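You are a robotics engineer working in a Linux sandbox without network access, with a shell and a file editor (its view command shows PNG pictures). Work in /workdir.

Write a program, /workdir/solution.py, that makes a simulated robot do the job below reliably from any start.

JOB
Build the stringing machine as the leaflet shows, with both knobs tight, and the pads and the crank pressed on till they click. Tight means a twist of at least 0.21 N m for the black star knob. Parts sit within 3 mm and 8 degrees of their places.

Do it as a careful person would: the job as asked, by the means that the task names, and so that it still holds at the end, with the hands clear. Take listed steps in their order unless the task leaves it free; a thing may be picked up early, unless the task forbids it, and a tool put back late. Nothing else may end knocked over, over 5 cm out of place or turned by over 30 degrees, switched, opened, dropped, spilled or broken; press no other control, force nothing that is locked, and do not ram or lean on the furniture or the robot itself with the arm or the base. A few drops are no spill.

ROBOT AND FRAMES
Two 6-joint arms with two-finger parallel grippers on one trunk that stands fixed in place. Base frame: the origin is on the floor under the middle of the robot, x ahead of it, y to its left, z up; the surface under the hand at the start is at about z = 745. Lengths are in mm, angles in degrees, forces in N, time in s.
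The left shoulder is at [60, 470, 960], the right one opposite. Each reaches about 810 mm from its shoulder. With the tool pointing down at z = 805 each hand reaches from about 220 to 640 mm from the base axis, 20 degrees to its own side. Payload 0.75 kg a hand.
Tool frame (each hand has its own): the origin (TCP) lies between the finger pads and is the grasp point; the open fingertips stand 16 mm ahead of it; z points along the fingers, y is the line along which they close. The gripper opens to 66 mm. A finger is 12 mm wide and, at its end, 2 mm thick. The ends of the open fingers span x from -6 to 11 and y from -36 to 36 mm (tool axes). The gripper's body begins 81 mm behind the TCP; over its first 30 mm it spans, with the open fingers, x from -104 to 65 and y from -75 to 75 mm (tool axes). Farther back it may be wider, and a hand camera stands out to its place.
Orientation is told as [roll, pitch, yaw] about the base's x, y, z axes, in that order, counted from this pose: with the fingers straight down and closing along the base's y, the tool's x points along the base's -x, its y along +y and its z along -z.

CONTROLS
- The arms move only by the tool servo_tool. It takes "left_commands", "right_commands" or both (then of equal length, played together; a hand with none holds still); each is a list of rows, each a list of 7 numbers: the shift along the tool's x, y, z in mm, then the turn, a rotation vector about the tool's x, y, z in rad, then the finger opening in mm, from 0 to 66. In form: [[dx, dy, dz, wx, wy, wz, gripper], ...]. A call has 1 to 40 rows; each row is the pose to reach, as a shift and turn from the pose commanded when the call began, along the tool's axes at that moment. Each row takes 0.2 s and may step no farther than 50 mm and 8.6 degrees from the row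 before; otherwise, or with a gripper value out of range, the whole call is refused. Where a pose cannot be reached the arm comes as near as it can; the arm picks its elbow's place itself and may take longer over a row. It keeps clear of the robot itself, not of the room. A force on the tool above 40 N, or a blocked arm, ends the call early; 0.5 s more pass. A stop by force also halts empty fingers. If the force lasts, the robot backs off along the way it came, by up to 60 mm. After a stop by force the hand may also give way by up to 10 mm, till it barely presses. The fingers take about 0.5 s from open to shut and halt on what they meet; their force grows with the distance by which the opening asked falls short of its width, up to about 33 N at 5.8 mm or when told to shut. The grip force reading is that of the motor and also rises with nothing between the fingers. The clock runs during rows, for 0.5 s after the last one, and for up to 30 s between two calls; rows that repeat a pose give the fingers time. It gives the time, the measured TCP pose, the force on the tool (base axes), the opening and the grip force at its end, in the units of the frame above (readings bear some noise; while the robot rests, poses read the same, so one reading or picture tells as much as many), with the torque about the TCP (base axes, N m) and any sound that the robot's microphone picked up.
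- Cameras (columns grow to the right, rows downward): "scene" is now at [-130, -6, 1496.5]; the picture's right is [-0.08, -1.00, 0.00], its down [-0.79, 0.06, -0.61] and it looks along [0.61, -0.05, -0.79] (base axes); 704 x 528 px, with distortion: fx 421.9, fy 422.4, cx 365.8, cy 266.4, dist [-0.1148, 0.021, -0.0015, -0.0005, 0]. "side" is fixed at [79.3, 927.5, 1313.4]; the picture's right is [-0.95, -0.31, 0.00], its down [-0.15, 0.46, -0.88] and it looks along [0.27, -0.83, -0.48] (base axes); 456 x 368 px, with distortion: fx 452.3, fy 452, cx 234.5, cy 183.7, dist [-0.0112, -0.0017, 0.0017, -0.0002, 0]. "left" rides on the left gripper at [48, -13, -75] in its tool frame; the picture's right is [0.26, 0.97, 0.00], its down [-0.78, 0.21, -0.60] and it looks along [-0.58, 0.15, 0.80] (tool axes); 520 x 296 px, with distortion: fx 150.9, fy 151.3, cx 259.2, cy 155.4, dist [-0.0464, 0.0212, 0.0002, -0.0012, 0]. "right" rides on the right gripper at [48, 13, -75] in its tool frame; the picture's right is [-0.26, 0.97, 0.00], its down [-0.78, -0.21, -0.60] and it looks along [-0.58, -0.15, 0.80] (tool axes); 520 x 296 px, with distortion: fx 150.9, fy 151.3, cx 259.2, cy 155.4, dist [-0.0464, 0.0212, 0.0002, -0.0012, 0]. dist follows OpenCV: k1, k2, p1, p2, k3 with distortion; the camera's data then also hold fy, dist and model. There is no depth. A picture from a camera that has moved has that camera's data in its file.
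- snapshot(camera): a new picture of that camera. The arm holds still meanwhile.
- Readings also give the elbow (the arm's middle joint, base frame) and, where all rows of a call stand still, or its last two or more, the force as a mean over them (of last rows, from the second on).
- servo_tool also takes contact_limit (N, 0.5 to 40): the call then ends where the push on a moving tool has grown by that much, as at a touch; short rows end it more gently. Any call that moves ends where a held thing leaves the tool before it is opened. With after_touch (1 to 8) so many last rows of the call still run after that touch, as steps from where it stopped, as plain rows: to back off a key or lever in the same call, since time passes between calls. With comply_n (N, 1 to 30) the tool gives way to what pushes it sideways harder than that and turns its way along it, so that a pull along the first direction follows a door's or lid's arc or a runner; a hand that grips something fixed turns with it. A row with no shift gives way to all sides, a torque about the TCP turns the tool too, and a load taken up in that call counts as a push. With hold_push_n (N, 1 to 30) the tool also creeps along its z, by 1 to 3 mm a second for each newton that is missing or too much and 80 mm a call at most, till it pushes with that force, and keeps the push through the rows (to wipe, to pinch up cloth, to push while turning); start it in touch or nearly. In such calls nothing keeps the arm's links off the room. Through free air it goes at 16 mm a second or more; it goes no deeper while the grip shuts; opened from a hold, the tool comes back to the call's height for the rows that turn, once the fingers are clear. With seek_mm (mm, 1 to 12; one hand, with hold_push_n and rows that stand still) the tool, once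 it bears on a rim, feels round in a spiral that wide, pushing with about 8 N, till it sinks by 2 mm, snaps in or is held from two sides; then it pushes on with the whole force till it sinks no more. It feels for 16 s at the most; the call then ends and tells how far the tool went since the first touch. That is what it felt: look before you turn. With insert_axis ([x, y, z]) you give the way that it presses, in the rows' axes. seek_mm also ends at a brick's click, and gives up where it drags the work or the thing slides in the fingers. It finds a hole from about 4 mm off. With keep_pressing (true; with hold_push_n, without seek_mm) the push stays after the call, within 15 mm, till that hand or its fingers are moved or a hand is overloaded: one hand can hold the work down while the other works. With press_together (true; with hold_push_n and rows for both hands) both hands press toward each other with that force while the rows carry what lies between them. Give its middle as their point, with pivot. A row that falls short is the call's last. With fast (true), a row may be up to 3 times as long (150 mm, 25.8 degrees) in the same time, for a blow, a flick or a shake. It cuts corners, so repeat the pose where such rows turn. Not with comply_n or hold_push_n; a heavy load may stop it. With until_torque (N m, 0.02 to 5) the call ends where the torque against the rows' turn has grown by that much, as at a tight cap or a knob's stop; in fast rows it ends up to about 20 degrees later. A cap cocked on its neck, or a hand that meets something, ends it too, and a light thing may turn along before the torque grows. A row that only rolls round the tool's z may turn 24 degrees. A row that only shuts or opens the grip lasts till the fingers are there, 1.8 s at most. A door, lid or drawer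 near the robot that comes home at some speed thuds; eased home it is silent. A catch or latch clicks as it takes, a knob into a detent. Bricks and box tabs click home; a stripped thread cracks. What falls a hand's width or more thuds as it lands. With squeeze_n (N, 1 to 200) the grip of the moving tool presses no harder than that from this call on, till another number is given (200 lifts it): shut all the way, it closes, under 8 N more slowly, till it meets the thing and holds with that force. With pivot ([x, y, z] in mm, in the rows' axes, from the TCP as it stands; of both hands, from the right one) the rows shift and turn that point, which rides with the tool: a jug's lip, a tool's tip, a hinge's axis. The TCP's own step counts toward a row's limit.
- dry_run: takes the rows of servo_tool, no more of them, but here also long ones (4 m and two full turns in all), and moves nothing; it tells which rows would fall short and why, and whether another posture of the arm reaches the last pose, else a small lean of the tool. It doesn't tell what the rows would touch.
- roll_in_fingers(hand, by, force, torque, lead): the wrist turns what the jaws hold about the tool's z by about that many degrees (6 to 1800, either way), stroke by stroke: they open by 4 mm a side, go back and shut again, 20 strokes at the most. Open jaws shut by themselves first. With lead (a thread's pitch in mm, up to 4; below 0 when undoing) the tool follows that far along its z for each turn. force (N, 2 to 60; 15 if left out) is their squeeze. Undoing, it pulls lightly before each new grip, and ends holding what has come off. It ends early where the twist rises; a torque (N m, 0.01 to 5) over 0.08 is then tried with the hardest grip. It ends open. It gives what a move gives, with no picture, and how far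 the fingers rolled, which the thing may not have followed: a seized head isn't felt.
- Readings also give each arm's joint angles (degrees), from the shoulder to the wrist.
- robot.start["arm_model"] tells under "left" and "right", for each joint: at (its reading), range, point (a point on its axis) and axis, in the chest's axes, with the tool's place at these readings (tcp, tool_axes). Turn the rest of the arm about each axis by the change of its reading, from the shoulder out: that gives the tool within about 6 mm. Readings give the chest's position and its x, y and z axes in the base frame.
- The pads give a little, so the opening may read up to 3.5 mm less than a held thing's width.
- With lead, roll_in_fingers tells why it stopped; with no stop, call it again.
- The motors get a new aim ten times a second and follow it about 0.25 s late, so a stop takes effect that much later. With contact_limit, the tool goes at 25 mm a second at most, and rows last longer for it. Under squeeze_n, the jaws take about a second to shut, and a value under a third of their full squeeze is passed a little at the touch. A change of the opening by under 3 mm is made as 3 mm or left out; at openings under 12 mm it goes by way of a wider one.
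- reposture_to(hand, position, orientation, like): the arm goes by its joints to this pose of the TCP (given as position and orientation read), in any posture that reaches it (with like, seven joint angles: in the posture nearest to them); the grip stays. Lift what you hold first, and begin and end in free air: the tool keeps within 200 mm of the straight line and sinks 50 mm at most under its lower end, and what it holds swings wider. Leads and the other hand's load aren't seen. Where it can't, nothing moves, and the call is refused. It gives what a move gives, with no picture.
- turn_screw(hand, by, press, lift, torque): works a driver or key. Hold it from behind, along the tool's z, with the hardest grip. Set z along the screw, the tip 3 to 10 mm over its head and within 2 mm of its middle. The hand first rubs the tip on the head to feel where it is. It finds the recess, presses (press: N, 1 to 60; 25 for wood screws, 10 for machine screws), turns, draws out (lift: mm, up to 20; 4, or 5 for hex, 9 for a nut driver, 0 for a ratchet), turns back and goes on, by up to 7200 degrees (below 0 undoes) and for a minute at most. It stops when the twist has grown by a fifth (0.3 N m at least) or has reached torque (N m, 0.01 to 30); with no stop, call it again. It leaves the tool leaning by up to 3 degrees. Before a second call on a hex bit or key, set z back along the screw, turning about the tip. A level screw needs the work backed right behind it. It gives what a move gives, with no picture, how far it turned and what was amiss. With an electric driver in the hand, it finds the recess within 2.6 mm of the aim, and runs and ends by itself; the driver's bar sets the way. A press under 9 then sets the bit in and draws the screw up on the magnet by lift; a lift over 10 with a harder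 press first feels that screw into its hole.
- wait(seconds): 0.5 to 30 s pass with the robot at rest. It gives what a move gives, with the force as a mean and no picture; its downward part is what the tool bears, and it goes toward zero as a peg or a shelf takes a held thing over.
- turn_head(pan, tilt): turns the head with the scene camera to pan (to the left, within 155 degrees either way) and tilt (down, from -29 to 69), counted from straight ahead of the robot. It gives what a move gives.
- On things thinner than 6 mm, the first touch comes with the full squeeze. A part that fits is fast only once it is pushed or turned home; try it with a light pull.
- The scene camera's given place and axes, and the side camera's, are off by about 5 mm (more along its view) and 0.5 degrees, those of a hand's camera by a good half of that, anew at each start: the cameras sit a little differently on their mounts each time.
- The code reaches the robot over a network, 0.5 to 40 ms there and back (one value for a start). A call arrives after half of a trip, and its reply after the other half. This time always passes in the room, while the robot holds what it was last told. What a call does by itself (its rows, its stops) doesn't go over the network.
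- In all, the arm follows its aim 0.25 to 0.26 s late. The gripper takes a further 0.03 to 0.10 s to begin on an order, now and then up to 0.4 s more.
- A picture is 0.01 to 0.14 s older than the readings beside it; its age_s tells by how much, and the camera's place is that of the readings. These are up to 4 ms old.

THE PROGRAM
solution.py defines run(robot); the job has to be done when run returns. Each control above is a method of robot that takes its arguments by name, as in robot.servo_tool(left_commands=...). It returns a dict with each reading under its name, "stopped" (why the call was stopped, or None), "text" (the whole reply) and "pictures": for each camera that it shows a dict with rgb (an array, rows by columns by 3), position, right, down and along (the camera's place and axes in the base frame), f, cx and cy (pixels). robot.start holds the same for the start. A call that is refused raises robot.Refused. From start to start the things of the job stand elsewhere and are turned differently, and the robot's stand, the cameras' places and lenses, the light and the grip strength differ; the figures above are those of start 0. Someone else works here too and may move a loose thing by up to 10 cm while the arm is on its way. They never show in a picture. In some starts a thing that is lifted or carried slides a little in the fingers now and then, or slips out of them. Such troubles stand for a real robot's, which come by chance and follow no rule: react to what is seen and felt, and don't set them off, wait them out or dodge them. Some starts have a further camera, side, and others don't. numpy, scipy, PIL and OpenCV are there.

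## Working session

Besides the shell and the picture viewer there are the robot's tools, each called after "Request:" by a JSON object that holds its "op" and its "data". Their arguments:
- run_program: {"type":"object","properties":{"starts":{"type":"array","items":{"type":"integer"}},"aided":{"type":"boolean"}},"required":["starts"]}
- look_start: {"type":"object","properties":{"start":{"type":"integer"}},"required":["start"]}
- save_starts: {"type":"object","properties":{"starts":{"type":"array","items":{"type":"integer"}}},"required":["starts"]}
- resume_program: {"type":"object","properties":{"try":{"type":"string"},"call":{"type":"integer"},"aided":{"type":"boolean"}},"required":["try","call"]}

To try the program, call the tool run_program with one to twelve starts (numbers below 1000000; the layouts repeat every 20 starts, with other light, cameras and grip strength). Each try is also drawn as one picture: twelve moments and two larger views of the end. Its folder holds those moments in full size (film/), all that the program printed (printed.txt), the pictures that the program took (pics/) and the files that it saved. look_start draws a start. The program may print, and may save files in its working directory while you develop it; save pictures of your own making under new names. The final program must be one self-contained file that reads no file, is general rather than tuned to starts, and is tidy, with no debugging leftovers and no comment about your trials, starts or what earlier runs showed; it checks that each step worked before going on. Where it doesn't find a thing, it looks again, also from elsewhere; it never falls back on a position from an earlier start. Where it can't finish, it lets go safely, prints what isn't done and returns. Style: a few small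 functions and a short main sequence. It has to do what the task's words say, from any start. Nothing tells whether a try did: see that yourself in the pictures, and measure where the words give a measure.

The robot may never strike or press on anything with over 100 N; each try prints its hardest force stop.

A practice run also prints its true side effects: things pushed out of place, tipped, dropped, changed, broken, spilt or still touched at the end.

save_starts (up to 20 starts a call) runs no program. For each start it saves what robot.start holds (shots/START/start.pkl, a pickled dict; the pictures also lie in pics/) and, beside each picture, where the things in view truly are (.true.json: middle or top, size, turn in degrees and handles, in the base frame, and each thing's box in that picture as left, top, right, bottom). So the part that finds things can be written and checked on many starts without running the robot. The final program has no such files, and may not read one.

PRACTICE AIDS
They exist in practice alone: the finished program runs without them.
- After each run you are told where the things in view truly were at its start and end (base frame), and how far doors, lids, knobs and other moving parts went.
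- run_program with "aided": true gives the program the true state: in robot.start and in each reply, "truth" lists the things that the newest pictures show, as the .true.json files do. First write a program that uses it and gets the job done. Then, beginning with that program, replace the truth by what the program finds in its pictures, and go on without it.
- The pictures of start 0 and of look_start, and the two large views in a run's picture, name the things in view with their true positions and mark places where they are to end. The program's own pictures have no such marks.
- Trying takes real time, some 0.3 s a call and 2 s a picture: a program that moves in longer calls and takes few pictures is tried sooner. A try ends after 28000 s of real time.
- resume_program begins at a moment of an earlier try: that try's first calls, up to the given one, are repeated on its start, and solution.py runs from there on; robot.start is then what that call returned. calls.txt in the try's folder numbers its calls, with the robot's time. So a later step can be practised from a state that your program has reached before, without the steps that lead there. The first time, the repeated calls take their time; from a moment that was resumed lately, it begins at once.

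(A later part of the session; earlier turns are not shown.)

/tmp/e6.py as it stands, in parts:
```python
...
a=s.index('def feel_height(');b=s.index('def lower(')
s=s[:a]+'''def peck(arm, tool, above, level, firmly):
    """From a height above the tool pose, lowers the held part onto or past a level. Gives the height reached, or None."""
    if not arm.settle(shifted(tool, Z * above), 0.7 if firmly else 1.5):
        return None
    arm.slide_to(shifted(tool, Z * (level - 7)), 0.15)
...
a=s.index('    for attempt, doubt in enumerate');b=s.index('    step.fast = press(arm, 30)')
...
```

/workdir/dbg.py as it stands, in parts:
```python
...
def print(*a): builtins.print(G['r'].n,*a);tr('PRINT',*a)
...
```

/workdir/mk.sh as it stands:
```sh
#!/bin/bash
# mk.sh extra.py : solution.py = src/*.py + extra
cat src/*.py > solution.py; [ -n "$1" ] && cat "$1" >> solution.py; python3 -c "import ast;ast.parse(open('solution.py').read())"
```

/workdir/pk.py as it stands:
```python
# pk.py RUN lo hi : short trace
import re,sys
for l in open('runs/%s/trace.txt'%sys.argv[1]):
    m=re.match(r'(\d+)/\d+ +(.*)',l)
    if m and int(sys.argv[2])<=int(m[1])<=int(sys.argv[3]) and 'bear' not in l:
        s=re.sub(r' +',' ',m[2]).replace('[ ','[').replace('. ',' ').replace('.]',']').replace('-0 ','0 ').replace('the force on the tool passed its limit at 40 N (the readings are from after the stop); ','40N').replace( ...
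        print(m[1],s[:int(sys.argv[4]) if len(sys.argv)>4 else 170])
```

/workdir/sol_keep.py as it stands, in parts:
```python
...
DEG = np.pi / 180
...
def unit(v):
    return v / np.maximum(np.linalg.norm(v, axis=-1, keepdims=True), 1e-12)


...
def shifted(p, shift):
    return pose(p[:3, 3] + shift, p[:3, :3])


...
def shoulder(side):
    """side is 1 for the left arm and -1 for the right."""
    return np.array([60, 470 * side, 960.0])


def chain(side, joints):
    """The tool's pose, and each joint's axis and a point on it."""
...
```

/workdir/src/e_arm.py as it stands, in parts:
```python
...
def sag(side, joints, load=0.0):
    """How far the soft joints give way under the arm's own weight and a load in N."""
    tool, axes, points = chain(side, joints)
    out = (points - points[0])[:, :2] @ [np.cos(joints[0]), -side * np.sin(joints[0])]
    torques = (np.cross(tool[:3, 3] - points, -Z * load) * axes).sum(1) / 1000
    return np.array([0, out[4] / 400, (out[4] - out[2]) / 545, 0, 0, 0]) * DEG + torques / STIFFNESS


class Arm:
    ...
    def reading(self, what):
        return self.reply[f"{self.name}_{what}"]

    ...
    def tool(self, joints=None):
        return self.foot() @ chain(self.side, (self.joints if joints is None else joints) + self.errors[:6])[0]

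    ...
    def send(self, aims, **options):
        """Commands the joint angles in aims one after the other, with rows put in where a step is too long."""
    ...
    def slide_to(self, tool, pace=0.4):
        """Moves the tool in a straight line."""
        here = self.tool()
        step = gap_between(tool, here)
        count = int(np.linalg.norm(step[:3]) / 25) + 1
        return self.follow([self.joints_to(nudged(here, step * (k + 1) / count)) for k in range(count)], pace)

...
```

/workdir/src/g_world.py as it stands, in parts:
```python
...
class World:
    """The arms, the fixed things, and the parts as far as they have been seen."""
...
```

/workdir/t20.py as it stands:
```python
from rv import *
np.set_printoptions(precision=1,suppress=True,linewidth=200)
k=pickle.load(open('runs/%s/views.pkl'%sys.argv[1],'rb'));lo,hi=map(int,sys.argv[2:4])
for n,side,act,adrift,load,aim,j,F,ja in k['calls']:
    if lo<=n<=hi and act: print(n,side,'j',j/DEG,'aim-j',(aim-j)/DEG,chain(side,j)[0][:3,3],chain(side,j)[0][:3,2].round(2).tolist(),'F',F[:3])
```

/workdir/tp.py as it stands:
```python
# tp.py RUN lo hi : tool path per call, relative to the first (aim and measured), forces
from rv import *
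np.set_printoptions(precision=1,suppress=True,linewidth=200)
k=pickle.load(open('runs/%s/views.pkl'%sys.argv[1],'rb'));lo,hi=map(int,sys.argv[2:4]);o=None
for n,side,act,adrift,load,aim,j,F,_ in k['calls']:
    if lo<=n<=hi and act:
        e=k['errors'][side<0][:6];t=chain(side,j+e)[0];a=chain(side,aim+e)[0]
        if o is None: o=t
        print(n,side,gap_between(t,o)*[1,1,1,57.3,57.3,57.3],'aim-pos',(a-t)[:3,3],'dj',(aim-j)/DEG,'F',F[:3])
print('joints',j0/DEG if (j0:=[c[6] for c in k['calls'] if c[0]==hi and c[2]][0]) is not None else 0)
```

```bash
cd /workdir && cat > t26.py <<'E'
from rv import *
np.set_printoptions(precision=1,suppress=True,linewidth=200)
for run in sys.argv[1:]:
    k=pickle.load(open(glob.glob(f'runs/{run}*')[0]+'/views.pkl','rb'));last={};o=[]
    for n,side,act,adrift,load,aim,j,F,_ in k['calls']:
        if act and load and side in last and not adrift:
            la,lj=last[side];t=chain(side,j)[0];reach=np.linalg.norm((t[:3,3]-shoulder(side))[:2]);r=(aim-j+sag(side,j,load))/DEG
            if abs(aim[1]-la[1])>1.5*DEG: o.append('%s%d r%d %s%.1f/%.1f'%('LR'[side<0],n,reach,'^' if aim[1]<la[1] else 'v',r[1],r[2]))
        if act: last[side]=(aim,j)
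    print(run[-2:],' '.join(o))
E
python t26.py 039_start48 039_start56 039_start57 039_start58 039_start44 039_start47 039_start43 039_start49 039_start50 036_start57 036_start58 036_start52; python pk.py 039_start56 85 135 | grep -v "every row"
```

```text
48 L105 r517 ^-0.9/-0.8 R146 r500 ^-1.2/-0.2 R147 r624 v1.4/-1.2 R148 r658 v1.5/-0.5 R158 r658 ^-3.4/-0.6 R173 r513 ^-0.9/0.1 R174 r500 ^-1.0/0.5 R176 r501 v1.1/-0.7 R179 r503 v1.2/-0.5 L202 r518 ^-0.9/-0.8 L203 r547 v1.0/-0.2 L208 r544 v2.1/0.9 L209 r545 ^-1.0/-0.6 L212 r542 v1.0/0.7 L216 r542 v1.3/0.4
56 R124 r449 ^-0.9/-0.4 R125 r520 v0.9/-0.2 R126 r585 v1.4/-0.5 R155 r575 ^-1.3/0.2 R156 r572 v1.2/0.4 R166 r575 v1.5/0.6 R168 r578 ^-1.1/-0.5 R171 r575 v1.1/-0.0 R176 r575 v1.7/0.6 R178 r578 ^-1.2/-0.1 R181 r574 v1.1/0.3 R188 r573 v1.5/0.2 R189 r573 v1.4/0.4
57 R123 r457 ^-0.9/-0.6 R124 r597 v1.4/-1.2 R125 r643 v1.4/-0.3
58 L102 r550 ^-1.1/-0.5 L103 r612 v1.3/-0.6 L108 r612 v2.0/0.6 L109 r613 ^-1.1/-0.6 L112 r611 v1.1/0.8 L115 r610 v1.5/0.2
44 R127 r481 ^-0.9/0.2 R128 r629 v0.9/0.1 R129 r652 v1.5/-0.7 R131 r648 ^-1.5/-0.2 R132 r649 v1.3/-0.1 R134 r652 v1.0/0.8
47 L114 r552 ^-1.1/-0.0 L115 r582 v1.1/-0.5 L123 r587 ^-1.3/-0.2 L126 r583 v1.0/0.7 L133 r584 ^-1.2/-0.2 L134 r581 v1.1/0.3 L142 r584 ^-1.0/-0.8 L143 r581 v0.9/0.7 L157 r583 ^-1.5/0.3 L160 r580 v1.2/0.3 L168 r583 ^-1.1/-0.5 L169 r584 v1.0/-0.3
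43 L108 r490 ^-0.9/-0.2 L109 r550 v1.1/-0.4 L122 r553 ^-1.2/-0.3 L125 r550 v1.1/0.6 L134 r548 v1.4/0.4
49 L104 r539 ^-0.8/-0.5 L105 r580 v1.3/-0.5 L116 r577 v1.6/-0.0
50 R121 r375 ^-0.9/-0.1 R122 r544 v1.2/-1.0 R123 r577 v1.0/-0.3 R129 r577 v1.3/0.4
57 L117 r616 v0.9/0.0 L126 r612 ^-1.0/-1.0 L139 r614 v-1.1/-0.2 L162 r614 ^-1.2/-0.5 L172 r616 ^-1.6/0.3 L186 r613 v-1.0/-0.9 L189 r618 v0.5/0.6 L192 r613 ^-1.2/-1.3 L218 r612 ^-1.4/-0.3 L229 r615 ^-1.4/-0.1 L233 r617 v0.8/1.1 L242 r614 ^-1.4/-0.3 L263 r611 ^-1.9/-0.5 L267 r616 v1.0/0.4 L272 r614 ^-1.2/-0.6 L282 r611 ^-2.2/-1.1 L309 r608 v1.4/0.4 L341 r615 ^-1.1/-0.4 L352 r611 ^-1.8/-0.1 L362 r611 ^-1.0/-0.9 L370 r610 ^-1.2/-1.6 L407 r617 ^-1.8/-0.6 L417 r612 ^-1.8/-0.3 L438 r615 ^-1.3/0.0 L442 r613 v0.9/-0.1 L447 r616 ^-1.5/-0.8 L458 r615 ^-1.8/-0.1 L469 r604 ^-1.2/0.9 L471 r604 v0.8/-0.1 L474 r605 v1.3/0.4 L496 r602 ^-1.1/-0.8 L499 r609 v1.3/-0.3 L504 r607 v1.2/0.6
58 L117 r550 ^-1.2/-0.5 L118 r619 v1.1/0.5 L125 r612 ^-1.5/-0.4 L135 r613 ^-1.7/-0.3 L141 r615 ^-1.7/-0.3 L153 r613 ^-1.8/0.0 L164 r614 ^-2.5/-0.2 L179 r614 v-1.1/-0.4 L182 r618 v1.1/0.8 L186 r617 ^-1.3/-0.1 L195 r552 ^-1.1/0.5 L197 r552 v1.0/0.1 L200 r554 v1.1/0.5 L223 r550 ^-1.3/-0.1 L224 r614 v0.9/0.1 L233 r612 ^-1.3/-0.5 L241 r611 ^-1.7/-0.6 L249 r611 ^-2.0/-0.0 L253 r613 v0.4/0.1 L258 r615 ^-1.7/0.2 L267 r552 ^-1.2/0.6 L269 r553 v1.2/-0.1 L273 r552 v1.3/-0.5 L295 r551 ^-1.1/-0.6 L296 r616 v1.1/-0.3 L303 r614 ^-1.1/-0.7 L315 r613 ^-1.9/-0.4 L318 r616 v0.5/0.7 L330 r610 ^-1.2/-0.9 L340 r614 ^-1.6/-0.1 L370 r617 v0.8/0.3 L376 r613 ^-1.3/-0.6 L385 r613 ^-1.5/-0.5 L393 r614 ^-1.8/-0.3 L399 r616 ^-1.5/0.2 L402 r616 v0.3/0.9 L415 r615 ^-2.1/-0.7 L424 r552 ^-1.1/0.5 L426 r554 v1.0/-0.6 L430 r554 v1.3/0.3
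52 R106 r415 ^-1.1/-0.2 R108 r616 v1.2/0.3 R120 r609 ^-1.1/-0.8 R127 r611 ^-1.6/-0.4 R140 r609 ^-2.1/-0.6 R144 r613 v0.9/0.4 R149 r612 ^-1.4/-0.5 R161 r610 ^-2.2/-0.9 R172 r611 ^-1.3/-0.5 R173 r611 v0.4/-0.1 R188 r616 v1.2/0.5 R192 r613 ^-1.4/-0.3 R201 r611 ^-1.0/-0.9 R204 r612 ^-1.2/0.7 R209 r611 ^-1.8/-0.7 R212 r613 v1.2/-0.7 R221 r613 ^-1.5/-0.1 R238 r613 v-0.5/0.2 R240 r613 v1.3/-0.5 R247 r612 ^-1.5/0.2 R261 r611 ^-2.3/-1.4 R277 r612 v1.3/-0.6 R281 r608 ^-2.7/-0.7 R290 r466 ^-0.7/0.3 R291 r417 v1.1/0.4 R296 r415 v1.2/-0.6 R310 r415 ^-0.9/-0.0 R312 r612 v1.1/-0.4 R322 r609 ^-1.0/-1.0 R337 r612 ^-1.6/-0.1 R344 r618 ^-1.8/0.0 R351 r614 ^-1.4/-0.2 R354 r614 v0.4/0.8 R361 r611 ^-1.6/-0.8 R364 r614 v0.7/-0.1
86 peck [-0.2 0.4 0.4]/0 T[-3.6 -3.8 -0.6] y-115 t0 bar 0.0 lean 20 set [0.4 -0.9] end [1.1 -0.6] lv 36 -1.9
96 peck [-0.4 0.6 0.5]/0 T[-3.8 -3.4 -0.3] y-115 t6 bar 0.0 lean 20 set [0.3 -0.9] end [-0.1 -1.2] lv 34 -5.9
97 lower True [0 -1.1 4.2 0 -0.4 0.1] F[-3.5 5 8.6]
106 gauge ring 0.8 [-0.3 -0.1 0 0 0 0 ] m 0.72 T[-4.4 -3.4 0.3] y-115 t0
106 ===== bar
124 take bar right True merit 0.75 lean 0 open 66 gap 47.8 [248.2 -77.7 785.9]
128 > stop 5 (right hand): 40N
134 > stop 5 (right hand): 40N
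```

```bash
cd /workdir && cat > x1.py <<'E'

def run(robot):
    robot.start['pictures']={h:{'position':[0,0,0]} for h in ('left','right')}
    np.set_printoptions(precision=1,suppress=True,linewidth=200)
    w=World(robot);a=w.arms[1];a.opening=0;a.load=7.
    def show(t): p=a.tool()[:3,3];print(t,'z %.0f r %.0f'%(p[2],np.linalg.norm((p-shoulder(-1))[:2])),'lag',((a.aim-a.joints)/DEG)[1:3],'j3 %.0f'%(a.joints[2]/DEG),np.array(a.reading('contact_force')),a.reply['stopped'] and 'STOP')
    a.aim=a.joints+np.array([0.2,-1.3,-0.7,0.2,-0.7,-0.1])*DEG;show('start')
    up=np.array([0,-1,0,0,1,0])*DEG
    for k in range(4):
        a.send([a.aim+up*s for s in (.25,.5,.75,1)]);show('up1')
    for k in range(3):
        a.send([a.aim]*5);show('hold')
    for k in range(4):
        a.send([a.aim+up*s for s in (.25,.5,.75,1)]);show('up1')
    for r in range(4):
        t=shifted(a.tool(),unit((shoulder(-1)-a.tool()[:3,3])*[1,1,0])*20);a.slide_to(t,.1);show('in')
        a.send([a.aim+up*s for s in (1,2,3,4,5)]);show('up5')
        a.send([a.aim]*5);show('hold')
        a.send([a.aim-up*s for s in (1,2,3,4,5)]);show('down5')
E
./mk.sh x1.py; sed -n 186,190p runs/039_start48/calls.txt; grep -c . runs/039_start48/calls.txt;  sed -n 155,160p runs/039_start48/calls.txt
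```

```text
186 417.6 s servo_tool
187 417.6 s snapshot
188 418.3 s dry_run
189 418.3 s dry_run
190 418.4 s dry_run
2095
155 353.8 s servo_tool
156 355.8 s servo_tool
157 357.5 s servo_tool
158 359.4 s servo_tool
159 360.7 s servo_tool
160 361.5 s reposture_to
```

Request:
{"op": "resume_program", "data": {"try": "039_start48", "call": 157}}

```text
start 48: the program ran to its end; ended at 414 s after 27 calls; force stops 1, the hardest at 40 N; side effects: sm table is still touched; sm table does not stay where it was left; picture: runs/040_start48/film.png
truly, at the start (base frame, mm): white bearing ring middle [240.0, 342.0, 760.0], turned 173.0 degrees; turntable bar middle [268.0, -10.0, 786.0], turned -89.0 degrees; yellow lock pin middle [355.0, 286.0, 766.0], turned -125.0 degrees; black tower middle [389.0, 466.0, 776.0], turned 3.0 degrees; support fork middle [609.0, 403.0, 760.0], turned 149.0 degrees; black tower middle [390.0, -398.0, 776.0], turned 89.0 degrees; support fork middle [521.0, -298.0, 765.0], turned 94.0 degrees; toothed wheel middle [287.0, -257.0, 759.0], turned 89.0 degrees; green string drum middle [382.0, -259.0, 771.0], turned 89.0 degrees; black star knob middle [224.0, 427.0, 756.0], turned -140.0 degrees; red side pad middle [371.0, 382.0, 764.0], turned -158.0 degrees; red side pad middle [338.0, 382.0, 764.0], turned -97.0 degrees; black star knob middle [386.0, -330.0, 765.0], turned 89.0 degrees; red side pad middle [229.0, -280.0, 764.0], turned -165.0 degrees; red side pad middle [206.0, -429.0, 754.0], turned 114.0 degrees; winding crank middle [324.0, -326.0, 764.0], turned 9.0 degrees
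truly, at the end (base frame, mm): white bearing ring middle [436.0, 75.0, 785.0], turned -72.0 degrees; turntable bar middle [361.0, -13.0, 877.0], turned -117.0 degrees; yellow lock pin middle [355.0, 286.0, 766.0], turned -125.0 degrees; black tower middle [389.0, 466.0, 776.0], turned 3.0 degrees; support fork middle [609.0, 403.0, 760.0], turned 149.0 degrees; black tower middle [390.0, -398.0, 776.0], turned 89.0 degrees; support fork middle [521.0, -298.0, 765.0], turned 94.0 degrees; toothed wheel middle [287.0, -257.0, 759.0], turned 89.0 degrees; green string drum middle [382.0, -259.0, 771.0], turned 89.0 degrees; black star knob middle [224.0, 427.0, 756.0], turned -140.0 degrees; red side pad middle [371.0, 382.0, 764.0], turned -158.0 degrees; red side pad middle [338.0, 382.0, 764.0], turned -97.0 degrees; black star knob middle [386.0, -330.0, 765.0], turned 89.0 degrees; red side pad middle [229.0, -280.0, 764.0], turned -165.0 degrees; red side pad middle [206.0, -429.0, 754.0], turned 114.0 degrees; winding crank middle [324.0, -326.0, 764.0], turned 9.0 degrees
start z 836 r 658 lag [-1.3 -0.7] j3 54 [ 0.9  0.7 -0.2] None
up1 z 835 r 656 lag [-2.3 -0.8] j3 54 [ 6.5  8.5 -5.2] None
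up1 z 834 r 654 lag [-3.3 -0.7] j3 54 [ 11.2  13.3 -11.3] None
up1 z 836 r 652 lag [-3.9 -0.8] j3 55 [ 18.5  25.2 -12.9] None
up1 z 837 r 648 lag [-4.6 -0.9] j3 55 [  9.8  13.5 -15.5] None
hold z 838 r 648 lag [-4.6 -0.8] j3 55 [  9.9  13.2 -14.5] None
hold z 838 r 648 lag [-4.5 -0.7] j3 54 [ 10.2  14.2 -15.1] None
hold z 839 r 648 lag [-4.4 -0.9] j3 55 [  9.9  13.4 -14. ] None
up1 z 838 r 644 lag [-2.6 -1.2] j3 54 [-2.3 -1.8 -0.7] STOP
up1 z 838 r 644 lag [-3.6 -1.1] j3 54 [ 3.5  4.7 -5.5] None
up1 z 839 r 640 lag [-4.3 -1.3] j3 54 [ 6.7 10.6 -8.3] None
up1 z 839 r 636 lag [-5.  -1.4] j3 55 [ 12.6  15.8 -10.9] None
in z 834 r 616 lag [-4.1 -0.9] j3 64 [12.2 15.8 -7.2] None
up5 z 868 r 603 lag [-4.8 -1.7] j3 65 [  9.2  13.3 -12.4] None
hold z 869 r 603 lag [-4.7 -1.7] j3 65 [  9.   12.2 -12.4] None
down5 z 843 r 612 lag [-2.6 -1.8] j3 65 [-2.7 -4.8 -2.2] None
in z 832 r 589 lag [-4.3 -1.1] j3 73 [11.6 14.8 -8.8] None
up5 z 869 r 579 lag [-4.9 -1.4] j3 74 [  7.9   9.7 -11.1] None
hold z 869 r 579 lag [-4.9 -1.5] j3 74 [  7.    9.6 -12.6] None
down5 z 847 r 589 lag [-2.6 -1.5] j3 74 [-2.1 -2.4 -1.8] None
in z 832 r 564 lag [-4.6 -1.3] j3 82 [ 10.3  14.8 -11.6] None
up5 z 871 r 555 lag [-4.8 -1.5] j3 82 [  7.8   9.9 -11.3] None
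hold z 872 r 555 lag [-4.7 -1.5] j3 82 [  7.5   9.5 -11.6] None
down5 z 851 r 566 lag [-2.5 -1.4] j3 82 [-0.4 -0.4 -1.9] None
in z 836 r 539 lag [-4.5 -1.3] j3 89 [  8.2  11.7 -12.8] None
up5 z 874 r 533 lag [-4.9 -1.2] j3 89 [  5.9   8.2 -12.5] None
hold z 875 r 533 lag [-4.7 -1.2] j3 89 [  5.6   9.1 -12.6] None
down5 z 855 r 543 lag [-2.5 -1.3] j3 89 [ 0.7  1.2 -2.6] None
```

```bash
cd /workdir && python pk.py 039_start48 430 537 150 | grep -v "every row"; python t20.py 039_start48 676 696 | cut -c1-170;  python tp.py 039_start48 434 528 | awk 'NR<14 || NR>58' | cut -c1-140
```

```text
433 gauge knob 7.3 [0 -0.5 7.3 0 0 -0.1] m 0.58 T[-4.6 -0.2 0.7] y-93 t0
433 strokes 180 0
497 > stop 3 (left hand): the torque grew by the amount asked; 
510 tighten False h 0.0 M 0.39 gap 30.7 angle 29
515 > stop 3 (left hand): the torque grew by the amount asked; 
520 tighten True h 0.0 M 0.74 gap 27.0 angle 6
532 gauge knob 0.2 [0.1 0.3 0 0 0 27.4] m 0.61 T[-4.2 -0.4 1.1] y-127 t0
532 ===== knob
537 gauge fork 2.3 [0.4 0.3 0 0 0 0.8] m 0.63 T[-4.5 -1.2 0.2] y86 t0
676 -1 j [164.6 -78.9 150.5 -18.6 110.3 129. ] aim-j [-151.9   10.4  -13.    21.6    8.8 -222.9] [  83.3 -414.4  981. ] [0.13, 0.28, -0.95] F [ 3.1 -1.  -3. ]
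677 -1 j [169.4 -78.7 150.4 -18.4 111.5 132.6] aim-j [-136.8   93.2  -19.7   11.6  -41.8 -259.1] [  82.2 -414.6  981.6] [0.12, 0.28, -0.95] F [-0.9  0.3 -6.8]
681 -1 j [ 33.6  -0.1 140.5 -13.   62.1  29.7] aim-j [-0.1 -0.   0.1 -0.1 -0.4  0.2] [ 230.4 -404.7  847.4] [-0.19, -0.37, -0.91] F [ 0.6 -0.9  3.7]
682 -1 j [ 33.7   4.  140.6 -13.   57.8  30.1] aim-j [-0.2  0.1 -0.  -0.1 -0.2 -0.1] [ 232.4 -400.8  828.3] [-0.2, -0.36, -0.91] F [ 1.7 -0.4  2.8]
694 -1 j [ 15.6   9.5 138.5  -0.7  64.7  -7.7] aim-j [-0.4 -0.3 -0.6  0.2  0.2 -0.7] [ 214.1 -429.2  823.6] [-0.52, -0.16, -0.84] F [-6.7 -1.3  2.2]
434 1 [0. 0. 0. 0. 0. 0.] aim-pos [-1.6 -0.   5.6] dj [-0.2 -1.2  0.1  0.1 -0.2 -0.1] F [8.3 4.5 3.1]
435 1 [-49.   20.4 -10.9  -0.6  -2.    2.7] aim-pos [-1.3  0.5  6. ] dj [-0.3 -1.2 -0.   0.1 -0.1 -0. ] F [6.2 4.1 3.3]
436 -1 [ 217.1 -853.7  -46.   -12.6  -17.6   88.2] aim-pos [ 4.3  2.8 11.1] dj [ 0.1 -0.3 -1.3 -0.2 -0.1 -0.3] F [-12.5  -7.   -2.9]
437 -1 [ 105.7 -592.7 -161.7  -17.9  -24.4  150.7] aim-pos [ 2.4  4.2 10.5] dj [ 0.1 -0.5 -0.8 -0.2 -0.3 -0.2] F [-6.2 -9.3  1. ]
438 -1 [ 114.2 -592.5 -191.4  -17.8  -24.2  150.7] aim-pos [ 5.9  3.5 13. ] dj [-0.2 -0.3 -1.5 -0.2  0.2 -0. ] F [-11.7 -16.1   0.9]
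439 -1 [ 112.6 -591.6 -196.1  -17.5  -24.2  150.7] aim-pos [0.2 3.7 7.3] dj [ 0.3 -0.4 -0.4 -0.4 -0.1  0.5] F [-0.5 -2.2  3. ]
440 -1 [ 113.  -590.5 -201.3  -17.7  -24.7  150.7] aim-pos [-0.3  2.7  3.6] dj [ 0.3 -0.1 -0.4 -0.4 -0.   0.6] F [0.7 0.7 6.5]
441 -1 [ 113.4 -590.2 -201.8  -18.5  -24.7  150.4] aim-pos [-11.7 -11.9 -39.7] dj [ 0.1  2.9  1.2  0.9  0.9 -0.1] F [ 3.9  6.5 26.1]
442 1 [ 136.9 -355.   -81.7   -0.9   -6.    72.6] aim-pos [ 4.1 -3.7  8.8] dj [ 0.2 -0.5 -1.   0.  -0.1  0.5] F [-7.2  4.3 -1.3]
443 1 [ 125.1 -408.6  -93.9   -0.9   -5.8   80.3] aim-pos [ 2.3 -6.   8.4] dj [ 0.5 -0.4 -1.1 -0.   0.1  0.6] F [-8.1  7.  -0.9]
445 1 [ 122.9 -409.6 -130.6   -0.6   -5.7   80.4] aim-pos [ 0.3 -2.5  2.9] dj [ 0.2 -0.4  0.   0.  -0.4  0.3] F [1.3 0.  3.8]
446 1 [ 124.1 -409.9 -130.2   -0.9   -6.    80.4] aim-pos [-0.9 -2.3  2.6] dj [ 0.2 -0.4  0.1  0.2 -0.1  0.2] F [ 2.6 -0.1  3.1]
447 1 [ 123.7 -409.9 -131.    -0.8   -5.8   80.6] aim-pos [-0.5 -2.3  3.3] dj [ 0.3 -0.5  0.1  0.  -0.2  0.1] F [1.9 0.4 3.7]
493 1 [ 127.4 -411.3 -140.6   -6.4    0.7  -99. ] aim-pos [ 0.9 -6.6  8.7] dj [ 0.5 -0.7 -0.5  0.3 -0.1 -0.6] F [0.2 1.7 0.5]
494 1 [ 126.2 -413.5 -140.7   -6.6    0.7  -99.5] aim-pos [ 2.  -4.4  8.7] dj [ 0.3 -0.8 -0.4  0.  -0.2 -0.2] F [-1.9  1.3 -0.3]
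495 1 [ 124.3 -408.9 -137.9   -0.9   -5.8   80.4] aim-pos [ 2.9 -0.  15. ] dj [-0.2 -1.8 -0.1 -0.1  0.   0.5] F [ 9.3 -5.2 -2.1]
496 1 [ 124.7 -408.4 -137.4   -0.9   -5.8   80.6] aim-pos [ 2.5 -0.5 14.5] dj [-0.1 -1.8 -0.  -0.  -0.1  0.4] F [ 8.9 -6.1 -0.3]
498 -1 [ 113.4 -589.4 -201.5  -18.5  -25.3  150.7] aim-pos [ -7.6  -8.8 -24.8] dj [-0.   1.8  0.5  0.8  1.3  0. ] F [ 0.5  0.1 19.1]
498 1 [ 124.8 -407.2 -139.9   -1.3   -5.7   67. ] aim-pos [ 3.6 -2.2 11.5] dj [ 0.  -1.1 -0.5  0.   0.   0. ] F [-1.   1.4  0.1]
499 1 [ 125.8 -407.4 -139.8   -1.7   -5.8   66.8] aim-pos [ 2.5 -2.  11.4] dj [ 0.1 -1.1 -0.5 -0.1  0.3 -1.2] F [ 1.2 -1.3  1.1]
500 1 [ 126.8 -407.3 -139.7   -1.9   -5.6   65.7] aim-pos [ 1.7 -2.1 11.3] dj [ 0.2 -1.1 -0.4 -0.3  0.4 -1.3] F [-5.   1.2  0.1]
501 1 [ 126.9 -407.6 -139.2   -2.1   -5.6   64.4] aim-pos [ 1.6 -1.7 10.8] dj [ 0.2 -1.1 -0.4 -0.3  0.4 -1.5] F [-7.6  3.9  0.1]
502 1 [ 127.9 -407.8 -139.2   -2.3   -5.7   62.7] aim-pos [ 0.7 -1.5 10.7] dj [ 0.2 -1.1 -0.4 -0.3  0.6 -1.3] F [ 3.9 -3.2  1.5]
503 1 [ 128.1 -407.6 -139.2   -2.4   -5.7   61.4] aim-pos [ 0.5 -1.7 10.7] dj [ 0.2 -1.1 -0.3 -0.2  0.6 -1.6] F [ 0.9 -3.2  1.1]
504 1 [ 128.3 -407.3 -139.2   -2.5   -5.7   59.8] aim-pos [ 0.4 -2.  10.7] dj [ 0.3 -1.1 -0.4 -0.3  0.6 -1.4] F [ 0.8 -1.6 -0.8]
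505 1 [ 128.7 -407.1 -139.2   -2.6   -5.7   58.4] aim-pos [ 0.  -2.2 10.7] dj [ 0.3 -1.1 -0.4 -0.3  0.6 -1.4] F [-2.  -0.8  0.5]
506 1 [ 128.9 -406.8 -139.2   -2.6   -5.7   56.9] aim-pos [-0.1 -2.5 10.7] dj [ 0.4 -1.1 -0.4 -0.2  0.6 -1.4] F [-1.1  0.9 -0.4]
507 1 [ 129.1 -406.6 -139.2   -2.7   -5.6   55.4] aim-pos [-0.3 -2.7 10.7] dj [ 0.4 -1.1 -0.4 -0.3  0.7 -1.4] F [-1.5  0.2 -0.1]
508 1 [ 129.2 -406.2 -139.1   -2.7   -5.6   53.9] aim-pos [-0.3 -3.1 10.6] dj [ 0.4 -1.1 -0.4 -0.2  0.6 -1.4] F [-3.6  1.5 -0.1]
509 1 [ 129.3 -405.9 -139.1   -2.8   -5.6   52.4] aim-pos [-0.4 -3.4 10.6] dj [ 0.5 -1.1 -0.4 -0.2  0.6 -1.4] F [-1.  -1.3 -0.6]
510 1 [ 129.2 -405.8 -138.8   -2.7   -5.7   50.9] aim-pos [-0.2 -3.5 10.4] dj [ 0.4 -1.1 -0.4 -0.1  0.5 -1.5] F [-3.1  1.7  0.3]
511 1 [ 128.6 -405.6 -138.7   -2.6   -5.6   50.4] aim-pos [ 0.3 -3.7 10.3] dj [ 0.4 -1.1 -0.4 -0.   0.3 -1. ] F [-2.1  0.8 -0.6]
513 1 [ 125.  -408.5 -137.    -0.9   -6.2   80.1] aim-pos [ 3.9 -5.3 18.4] dj [ 0.2 -1.8 -0.8  0.1  0.1  0.4] F [ 1.9  1.1 -4.9]
514 1 [ 126.  -408.  -136.    -1.    -6.2   80.7] aim-pos [ 2.9 -5.8 17.4] dj [ 0.4 -1.8 -0.7  0.1  0.  -0. ] F [ 3.7 -1.6  1.1]
516 -1 [ 112.8 -589.5 -201.7  -18.6  -25.2  150.7] aim-pos [ -7.6  -8.7 -24.9] dj [-0.   1.5  1.1  0.8  0.6 -0. ] F [ 2.9  4.3 19.4]
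516 1 [ 125.9 -407.  -137.5   -0.9   -6.1   78.5] aim-pos [ 3.5 -2.2 11.5] dj [ 0.  -1.1 -0.5  0.   0.   0. ] F [-4.   2.4  0.7]
517 1 [ 126.4 -407.3 -137.2   -1.1   -6.2   78.3] aim-pos [ 3.1 -1.8 11.2] dj [-0.  -1.1 -0.4  0.   0.1 -1.3] F [ 1.1 -0.7  0.1]
518 1 [ 127.4 -407.4 -137.    -1.4   -6.3   77.5] aim-pos [ 2.1 -1.7 11. ] dj [ 0.  -1.1 -0.5  0.   0.4 -2. ] F [-3.9  1.   0.3]
519 1 [ 127.5 -407.5 -136.5   -1.5   -6.2   76.1] aim-pos [ 2.1 -1.6 10.5] dj [ 0.  -1.1 -0.4 -0.   0.3 -2. ] F [-4.8  1.9 -0.1]
520 1 [ 128.  -407.4 -136.5   -1.6   -6.2   74.6] aim-pos [ 1.7 -1.6 10.5] dj [ 0.1 -1.1 -0.4 -0.   0.3 -2. ] F [-2.2  0.7 -0.5]
521 1 [ 126.9 -406.9 -136.2   -1.3   -6.    73.5] aim-pos [ 2.7 -2.2 10.3] dj [ 0.1 -1.1 -0.3 -0.1 -0.1 -0.9] F [-1.6  0.9 -1.8]
522 1 [ 125.7 -406.3 -101.3   -1.5   -6.2   73.9] aim-pos [ 4.5 -4.9 19.6] dj [ 0.2 -1.5 -1.6 -0.   0.6 -0.7] F [-1.   0.9 -6. ]
523 -1 [ 111.2 -588.9 -194.1  -18.3  -24.8  151.2] aim-pos [ 3.1  8.  35.7] dj [ 0.2 -2.8 -0.6 -0.1 -0.1 -0. ] F [ 3.   4.4 -5.8]
524 -1 [ 103.5 -594.3 -174.5  -17.6  -22.7  151.6] aim-pos [ 1.9  8.  35.3] dj [ 0.2 -3.1 -0.1  0.1 -0.7 -0.3] F [ 0.6  0.7 -5.9]
526 -1 [  138.3 -1163.4     9.4    -9.4    -9.9     3.9] aim-pos [-1.9 -1.  10.9] dj [-0.2 -1.6  0.   0.1 -0.1  0.7] F [10.3 -1.7  3. ]
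527 -1 [  -43.7 -1291.8   -10.6    -6.8    -2.6   -74.9] aim-pos [-0.6 -1.1  4.4] dj [-0.3 -0.8 -0.1  0.  -0.1  0.5] F [ 5.6 -5.3  2.3]Traceback (most recent call last):
  File "/workdir/tp.py", line 10, in <module>
    print('joints',j0/DEG if (j0:=[c[6] for c in k['calls'] if c[0]==hi and c[2]][0]) is not None else 0)
                                  ~~~~~~~~~~~~~~~~~~~~~~~~~~~~~~~~~~~~~~~~~~~~~~~^^^
IndexError: list index out of range
```

```bash
cd /workdir; ls; wc -l src/*.py; cat mk.sh; cat ed.py
```

```text
a.txt
b.txt
ba.py
ba2.py
dbg.py
dev.py
ds.py
ed.py
fake.py
found.pkl
fr.py
geo.py
ih.py
ih2.py
ih3.py
init.pkl
layouts.pkl
layouts_old.pkl
lib.py
mk.sh
o1.txt
o2.txt
off.py
pics
pk.py
pm.py
runs
rv.py
s1.pkl
s2.pkl
s3.pkl
shots
shp0.py
sol_keep.py
solution.py
src
src_bak1
src_bak2
src_bak3
src_bak4
st.py
st2.py
st3.py
start0
t1.py
t10.py
t11.py
t2.py
t20.py
t21.py
t22.py
t23.py
t24.py
t25.py
t26.py
t3.py
t4.py
t5.py
t6.py
t7.py
t8.py
t9.py
tp.py
trace.txt
v
vw.py
x1.py
x2.py
x3.py
x4.py
x4lib.py
x4run.py
x5.py
x5lib.py
x5run.py
x6lib.py
x6run.py
x7run.py
x8run.py
x9.py
xa.py
xb.py
xc.py
xd.py
xlib.py
   186 src/a_geom.py
   202 src/b_view.py
    53 src/c_kin.py
    62 src/d_shapes.py
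   207 src/e_arm.py
   128 src/f_base.py
   183 src/g_world.py
    77 src/h_kinds.py
   205 src/h_search.py
   230 src/i_plan.py
    56 src/j_steps.py
   190 src/k_hands.py
   296 src/l_build.py
  2075 total
#!/bin/bash
# mk.sh extra.py : solution.py = src/*.py + extra
cat src/*.py > solution.py; [ -n "$1" ] && cat "$1" >> solution.py; python3 -c "import ast;ast.parse(open('solution.py').read())"
def sub(f,*pairs):
    p='/workdir/'+(f if '/' in f or f=='dbg.py' else 'src/'+f);s=open(p).read()
    for a,b in zip(pairs[::2],pairs[1::2]):
        assert s.count(a)==1,(f,s.count(a),a);s=s.replace(a,b)
    open(p,'w').write(s)
```

```bash
cd /workdir; cat src/e_arm.py src/c_kin.py
```

```text
# ---------------------------------------------------------------- an arm that learns its own errors

OPEN = 66.0
FRICTION = np.array([0.3, 0.22, 0.2, 0.11, 0.1, 0.3]) * DEG
STIFFNESS = np.array([75, 220, 210, 55, 92, 55])
ERROR_SPREADS = np.r_[[2.5 * DEG] * 6, 9, 9, 7, [0.5 * DEG] * 3, [2.5] * 3, [0.4 * DEG] * 3]


class Setback(Exception):
    """A step did not work out and has to be tried anew."""


def hand_at(tool, opening):
    return [Body(HOUSING, tool)] + [Body(FINGERS[s], tool @ pose((0, s * opening / 2, 0))) for s in (1, -1)]


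def sag(side, joints, load=0.0):
    """How far the soft joints give way under the arm's own weight and a load in N."""
    tool, axes, points = chain(side, joints)
    out = (points - points[0])[:, :2] @ [np.cos(joints[0]), -side * np.sin(joints[0])]
    torques = (np.cross(tool[:3, 3] - points, -Z * load) * axes).sum(1) / 1000
    return np.array([0, out[4] / 400, (out[4] - out[2]) / 545, 0, 0, 0]) * DEG + torques / STIFFNESS


class Arm:
    """One arm. Tool poses are true ones, in the frame in which the table and the machine's base are placed.

    errors holds the joints' offsets, the step of the arm's foot and the step of the camera on its mount.
    """

    def __init__(self, robot, name):
        self.robot, self.name, self.side = robot, name, 1 if name == "left" else -1
        self.errors = np.zeros(18)
        self.opening, self.way, self.trim = OPEN, np.ones(6), np.zeros(6)
        self.held, self.as_taken, self.in_hand, self.width, self.load, self.other = None, None, None, 0.0, 0.0, None
        self.pressing, self.adrift, self.clicked = 0.0, False, False
        self.note(robot.start)
        self.aim = self.joints
        camera = chain(self.side, self.joints)[0] @ camera_mount(self.side)
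        self.picture_offset = np.array(robot.start["pictures"][name]["position"]) - camera[:3, 3]

    def note(self, reply):
        self.reply = reply
        self.joints = joints_for(self.side, pose_as_read(self.reading("position"), self.reading("orientation")))
        self.gap = self.reading("finger_gap")
        self.clicked |= bool(re.search("heard:.*(snap|click)", reply["text"]))

    def reading(self, what):
        return self.reply[f"{self.name}_{what}"]

    def foot(self):
        place = pose(shoulder(self.side))
        return nudged(place, self.errors[6:12]) @ inverse(place)

    def mount(self):
        return nudged(camera_mount(self.side), self.errors[12:])

    def tool(self, joints=None):
        return self.foot() @ chain(self.side, (self.joints if joints is None else joints) + self.errors[:6])[0]

    def joints_to(self, tool):
        return joints_for(self.side, inverse(self.foot()) @ tool) - self.errors[:6]

    def camera_steps(self, joints):
        """The camera's pose, and its step (6 x 18) for each of the errors."""
        tool = self.tool(joints)
        camera = tool @ self.mount()
        foot = levered(camera[:3, 3] - shoulder(self.side))
        turns = joint_steps(self.side, joints + self.errors[:6], camera[:3, 3] - self.errors[6:9])
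        return camera, np.c_[turns, foot, np.kron(np.eye(2), tool[:3, :3])]

    def look(self):
        view = View(self.robot.snapshot(camera=self.name)["pictures"][self.name])
        view.joints = joints_for(self.side, shifted(view.told, -self.picture_offset) @ inverse(camera_mount(self.side)))
        view.gap = self.gap
        self.place_view(view)
        return view

    def place_view(self, view, rest=np.zeros(6)):
        """Sets the view's pose by what the arm has learnt, but for the step in rest."""
        view.tool = self.tool(view.joints)
        view.guess, view.sure = view.tool @ self.mount(), sureness(0.4, 0.12)
        view.pose = nudged(view.guess, rest)
        view.blockers = [Body(FINGERS[s], view.tool @ pose((0, s * view.gap / 2, 0)), margin=2.5) for s in (1, -1)]

    def correct(self, step, views):
        self.errors = self.errors + step
        for view in views:
            self.place_view(view, gap_between(view.pose, view.guess))

    def send(self, aims, **options):
        """Commands the joint angles in aims one after the other, with rows put in where a step is too long."""
        path = [self.aim]
        for aim in aims:
            step = gap_between(chain(self.side, aim)[0], chain(self.side, path[-1])[0])
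            count = int(max(np.linalg.norm(step[:3]) / 44, np.linalg.norm(step[3:]) / (8 * DEG))) + 1
            path += list(np.linspace(path[-1], aim, count + 1)[1:])
        for first in range(1, len(path), 40):
            stopped = self.play(path[first:first + 40], options)
            if stopped:
                break
        if self.held and self.gap < self.width - 6:
            name, self.held, self.load = self.held.kind.name, None, 0.0
            raise Setback(f"the {name} slipped out of the {self.name} hand")
        return not stopped

    def rows_to(self, tools):
        steps = [inverse(chain(self.side, self.aim)[0]) @ tool for tool in tools]
        return {f"{self.name}_commands": [[*map(float, np.r_[step[:3, 3], spin_of(step), self.opening])] for step in steps]}

    def may_go(self, tool):
        """Whether the robot lets the hand come this near to its own body."""
        tool = shifted(chain(self.side, self.joints_to(tool))[0], -2 * (X + Z))
        return (clearance(hand_at(tool, OPEN), [Body(PLATE, np.eye(4))], 45) >= 45
                or "no clear posture" not in self.robot.dry_run(**self.rows_to([tool]))["text"])

    def play(self, aims, options):
        """One call of servo_tool. A stop takes the commands of both arms back to where the arms are."""
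        reply = self.robot.servo_tool(**self.rows_to([chain(self.side, aim)[0] for aim in aims]), **options)
        self.aim = aims[-1]
        for arm in (self, self.other):
            arm.note(reply)
            if reply["stopped"] or (arm is self and "hold_push_n" in options):
                arm.lose_track()
        if reply["stopped"] and self.other.pressing and not self.pressing:
            self.other.bear_down(self.other.pressing)
            self.note(reply)
        return reply["stopped"]

    def aims_for(self, path):
        """Commands that lead the joints along the path in spite of sag and friction."""
        aims, last = [], self.joints
        for joints in path:
            moving = abs(joints - last) > 0.2 * DEG
            self.way, last = np.where(moving, np.sign(joints - last), self.way), np.where(moving, joints, last)
            give = sag(self.side, joints, self.load)
            aims.append(joints - give + self.trim + (FRICTION + 0.42 * abs(give)) * self.way)
        return aims

    def follow(self, corners, pace=1.0):
        """Goes through the joint angles in corners, gently at both ends. False if it was stopped."""
        corners = np.array([self.joints, *corners])
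        lengths = [max(abs(b - a).max() / (6 * DEG), abs(b - a).sum() / (7 * DEG),
                       np.linalg.norm(gap_between(self.tool(b), self.tool(a))[:3]) / 32, 1e-3)
                   for a, b in zip(corners, corners[1:])]
        marks = np.r_[0, np.cumsum(lengths)] / pace
        count = int(np.ceil(marks[-1])) + 2
        speeds = np.minimum(1, np.minimum(np.arange(count) + 1, count - np.arange(count)) / 2.5)
        times = np.cumsum(speeds) / speeds.sum() * marks[-1]
        return self.send(self.aims_for(np.array([np.interp(times, marks, column) for column in corners.T]).T))

    def slide_to(self, tool, pace=0.4):
        """Moves the tool in a straight line."""
        here = self.tool()
        step = gap_between(tool, here)
        count = int(np.linalg.norm(step[:3]) / 25) + 1
        return self.follow([self.joints_to(nudged(here, step * (k + 1) / count)) for k in range(count)], pace)

    def settle(self, tool, within=1.0):
        """Backs off a little and comes again from above till the tool rests at the pose. Tells if it got near."""
        goal = self.joints_to(tool)
        way = np.where(goal - self.joints_to(shifted(tool, Z * 10)) < -0.05 * DEG, -1, 1)
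        for count, gain in enumerate((0, 0.7, 0.5, 0.4, 0.3, 0.3, 0.3, 0.3, 0.3)):
            if self.miss(tool) < within * (1 + count / 10):
                break
            error = goal - self.joints
            self.trim = self.trim + error * np.where((abs(error) > 0.6 * DEG) & (gain > 0), 0.8, gain)
            self.send(self.aims_for([goal - way * DEG * back for back in (0.7, 0.7, 0.45, 0.2, 0.0)]))
        return self.miss(tool) < 2.5

    def miss(self, tool):
        """How far the tool is off the pose, counting mostly what lies sideways."""
        return np.linalg.norm(gap_between(self.tool(), tool) * [1, 1, 0.3, 35, 35, 35])

    def above(self, tool):
        """How far the tool is over the pose."""
        return self.tool()[2, 3] - tool[2, 3]

    def jump_to(self, joints):
        """Goes by the joints in free air, which also makes the commanded pose known again."""
        aim = joints - sag(self.side, joints, self.load)
        tool = chain(self.side, aim)[0]
        turns = Rotation.from_matrix(tool[:3, :3] @ POINTING_DOWN).as_euler("xyz", degrees=True)
        try:
            self.note(self.robot.reposture_to(hand=self.name, position=tool[:3, 3].tolist(), orientation=turns.tolist(),
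                                              like=np.insert(aim / DEG, 2, 0).tolist()))
            self.aim, self.trim, self.adrift = aim, np.zeros(6), False
        except self.robot.Refused:
            self.lose_track()

    def lose_track(self):
        """Takes the commanded pose to be where the arm is."""
        self.aim, self.trim, self.adrift = self.joints - sag(self.side, self.joints, self.load), np.zeros(6), True

    def fingers_to(self, opening):
        self.opening = opening
        self.send([self.aim] * 2)

    def bear_down(self, force):
        """From a touch, builds up a straight downward push with the spring of the joints."""
        steps = [sag(self.side, self.joints, share * force) - sag(self.side, self.joints) for share in (0.2, 0.45, 0.7, 0.9, 1, 1)]
        return self.send([self.aim + step for step in steps])

    def seek(self, force, width=4):
        return self.send([self.aim] * 3, hold_push_n=force, seek_mm=width, insert_axis=(-self.tool()[2, :3]).tolist())


# ---------------------------------------------------------------- the arms' kinematics

HAND_LENGTH = 199.7
LINKS = np.array([[0, 0, 0], [60, 0, 300], [0, 0, 0], [0, 0, 300], [0, 0, 0], [0, 0, HAND_LENGTH]])
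JOINT_RANGE = np.array([[-175, -104, 2, -175, -105, -175], [175, 70, 178, 175, 126, 175]]) * DEG
POINTING_DOWN = np.diag([-1.0, 1, -1])


def shoulder(side):
    """side is 1 for the left arm and -1 for the right."""
    return np.array([60, 470 * side, 960.0])


def chain(side, joints):
    """The tool's pose, and each joint's axis and a point on it."""
    axes, points, turn, place = [], [], np.eye(3), shoulder(side)
    for axis, angle, link in zip((-side * Z, Y, Y, -side * Z, Y, -side * Z), joints, LINKS):
        axes.append(turn @ axis)
        points.append(place)
        turn = turn @ spin(axis * angle)
        place = place + turn @ link
    return pose(place, turn), np.array(axes), np.array(points)


def joints_for(side, tool):
    """The elbow-up joint angles for a tool pose, or for a stack of them; out of reach, those of the stretched arm."""
    x, y, z = np.moveaxis(tool[..., :3, 3] - HAND_LENGTH * tool[..., :3, 2] - shoulder(side), -1, 0)
    azimuth, reach = np.arctan2(y, x), np.hypot(x, y)
    upper, crook = np.hypot(60, 300), np.arctan2(60, 300)
    bend = np.arccos(np.clip((reach ** 2 + z ** 2 - upper ** 2 - 300 ** 2) / (600 * upper), -1, 1))
    lift = np.arctan2(reach, z) - np.arctan2(300 * np.sin(bend), upper + 300 * np.cos(bend))
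    ca, sa, cp, sp = np.cos(azimuth), np.sin(azimuth), np.cos(lift + bend), np.sin(lift + bend)
    forearm = np.stack([cp * ca, cp * sa, -sp, -sa, ca, 0 * ca, sp * ca, sp * sa, cp], -1).reshape(*x.shape, 3, 3)
    rest = forearm @ tool[..., :3, :3]
    return np.stack([-side * azimuth, lift - crook, bend + crook, -side * np.arctan2(rest[..., 1, 2], rest[..., 0, 2]),
                     np.arccos(np.clip(rest[..., 2, 2], -1, 1)), -side * np.arctan2(rest[..., 2, 1], -rest[..., 2, 0])], -1)


def joint_steps(side, joints, point):
    """The step (6 x 6) that a point riding with the hand makes for each joint's turn."""
    _, axes, points = chain(side, joints)
    return np.c_[np.cross(axes, point - points), axes].T


def pose_as_read(position, orientation):
    return pose(position, Rotation.from_euler("xyz", orientation, degrees=True).as_matrix() @ POINTING_DOWN)


def camera_mount(side):
    axes = np.array([[side * 0.256, 0.9667, 0], [-0.7755, side * 0.2053, -0.597], [-0.5772, side * 0.1528, 0.8022]])
    return pose((48, -13 * side, -75), Rotation.from_matrix(axes.T).as_matrix())
```

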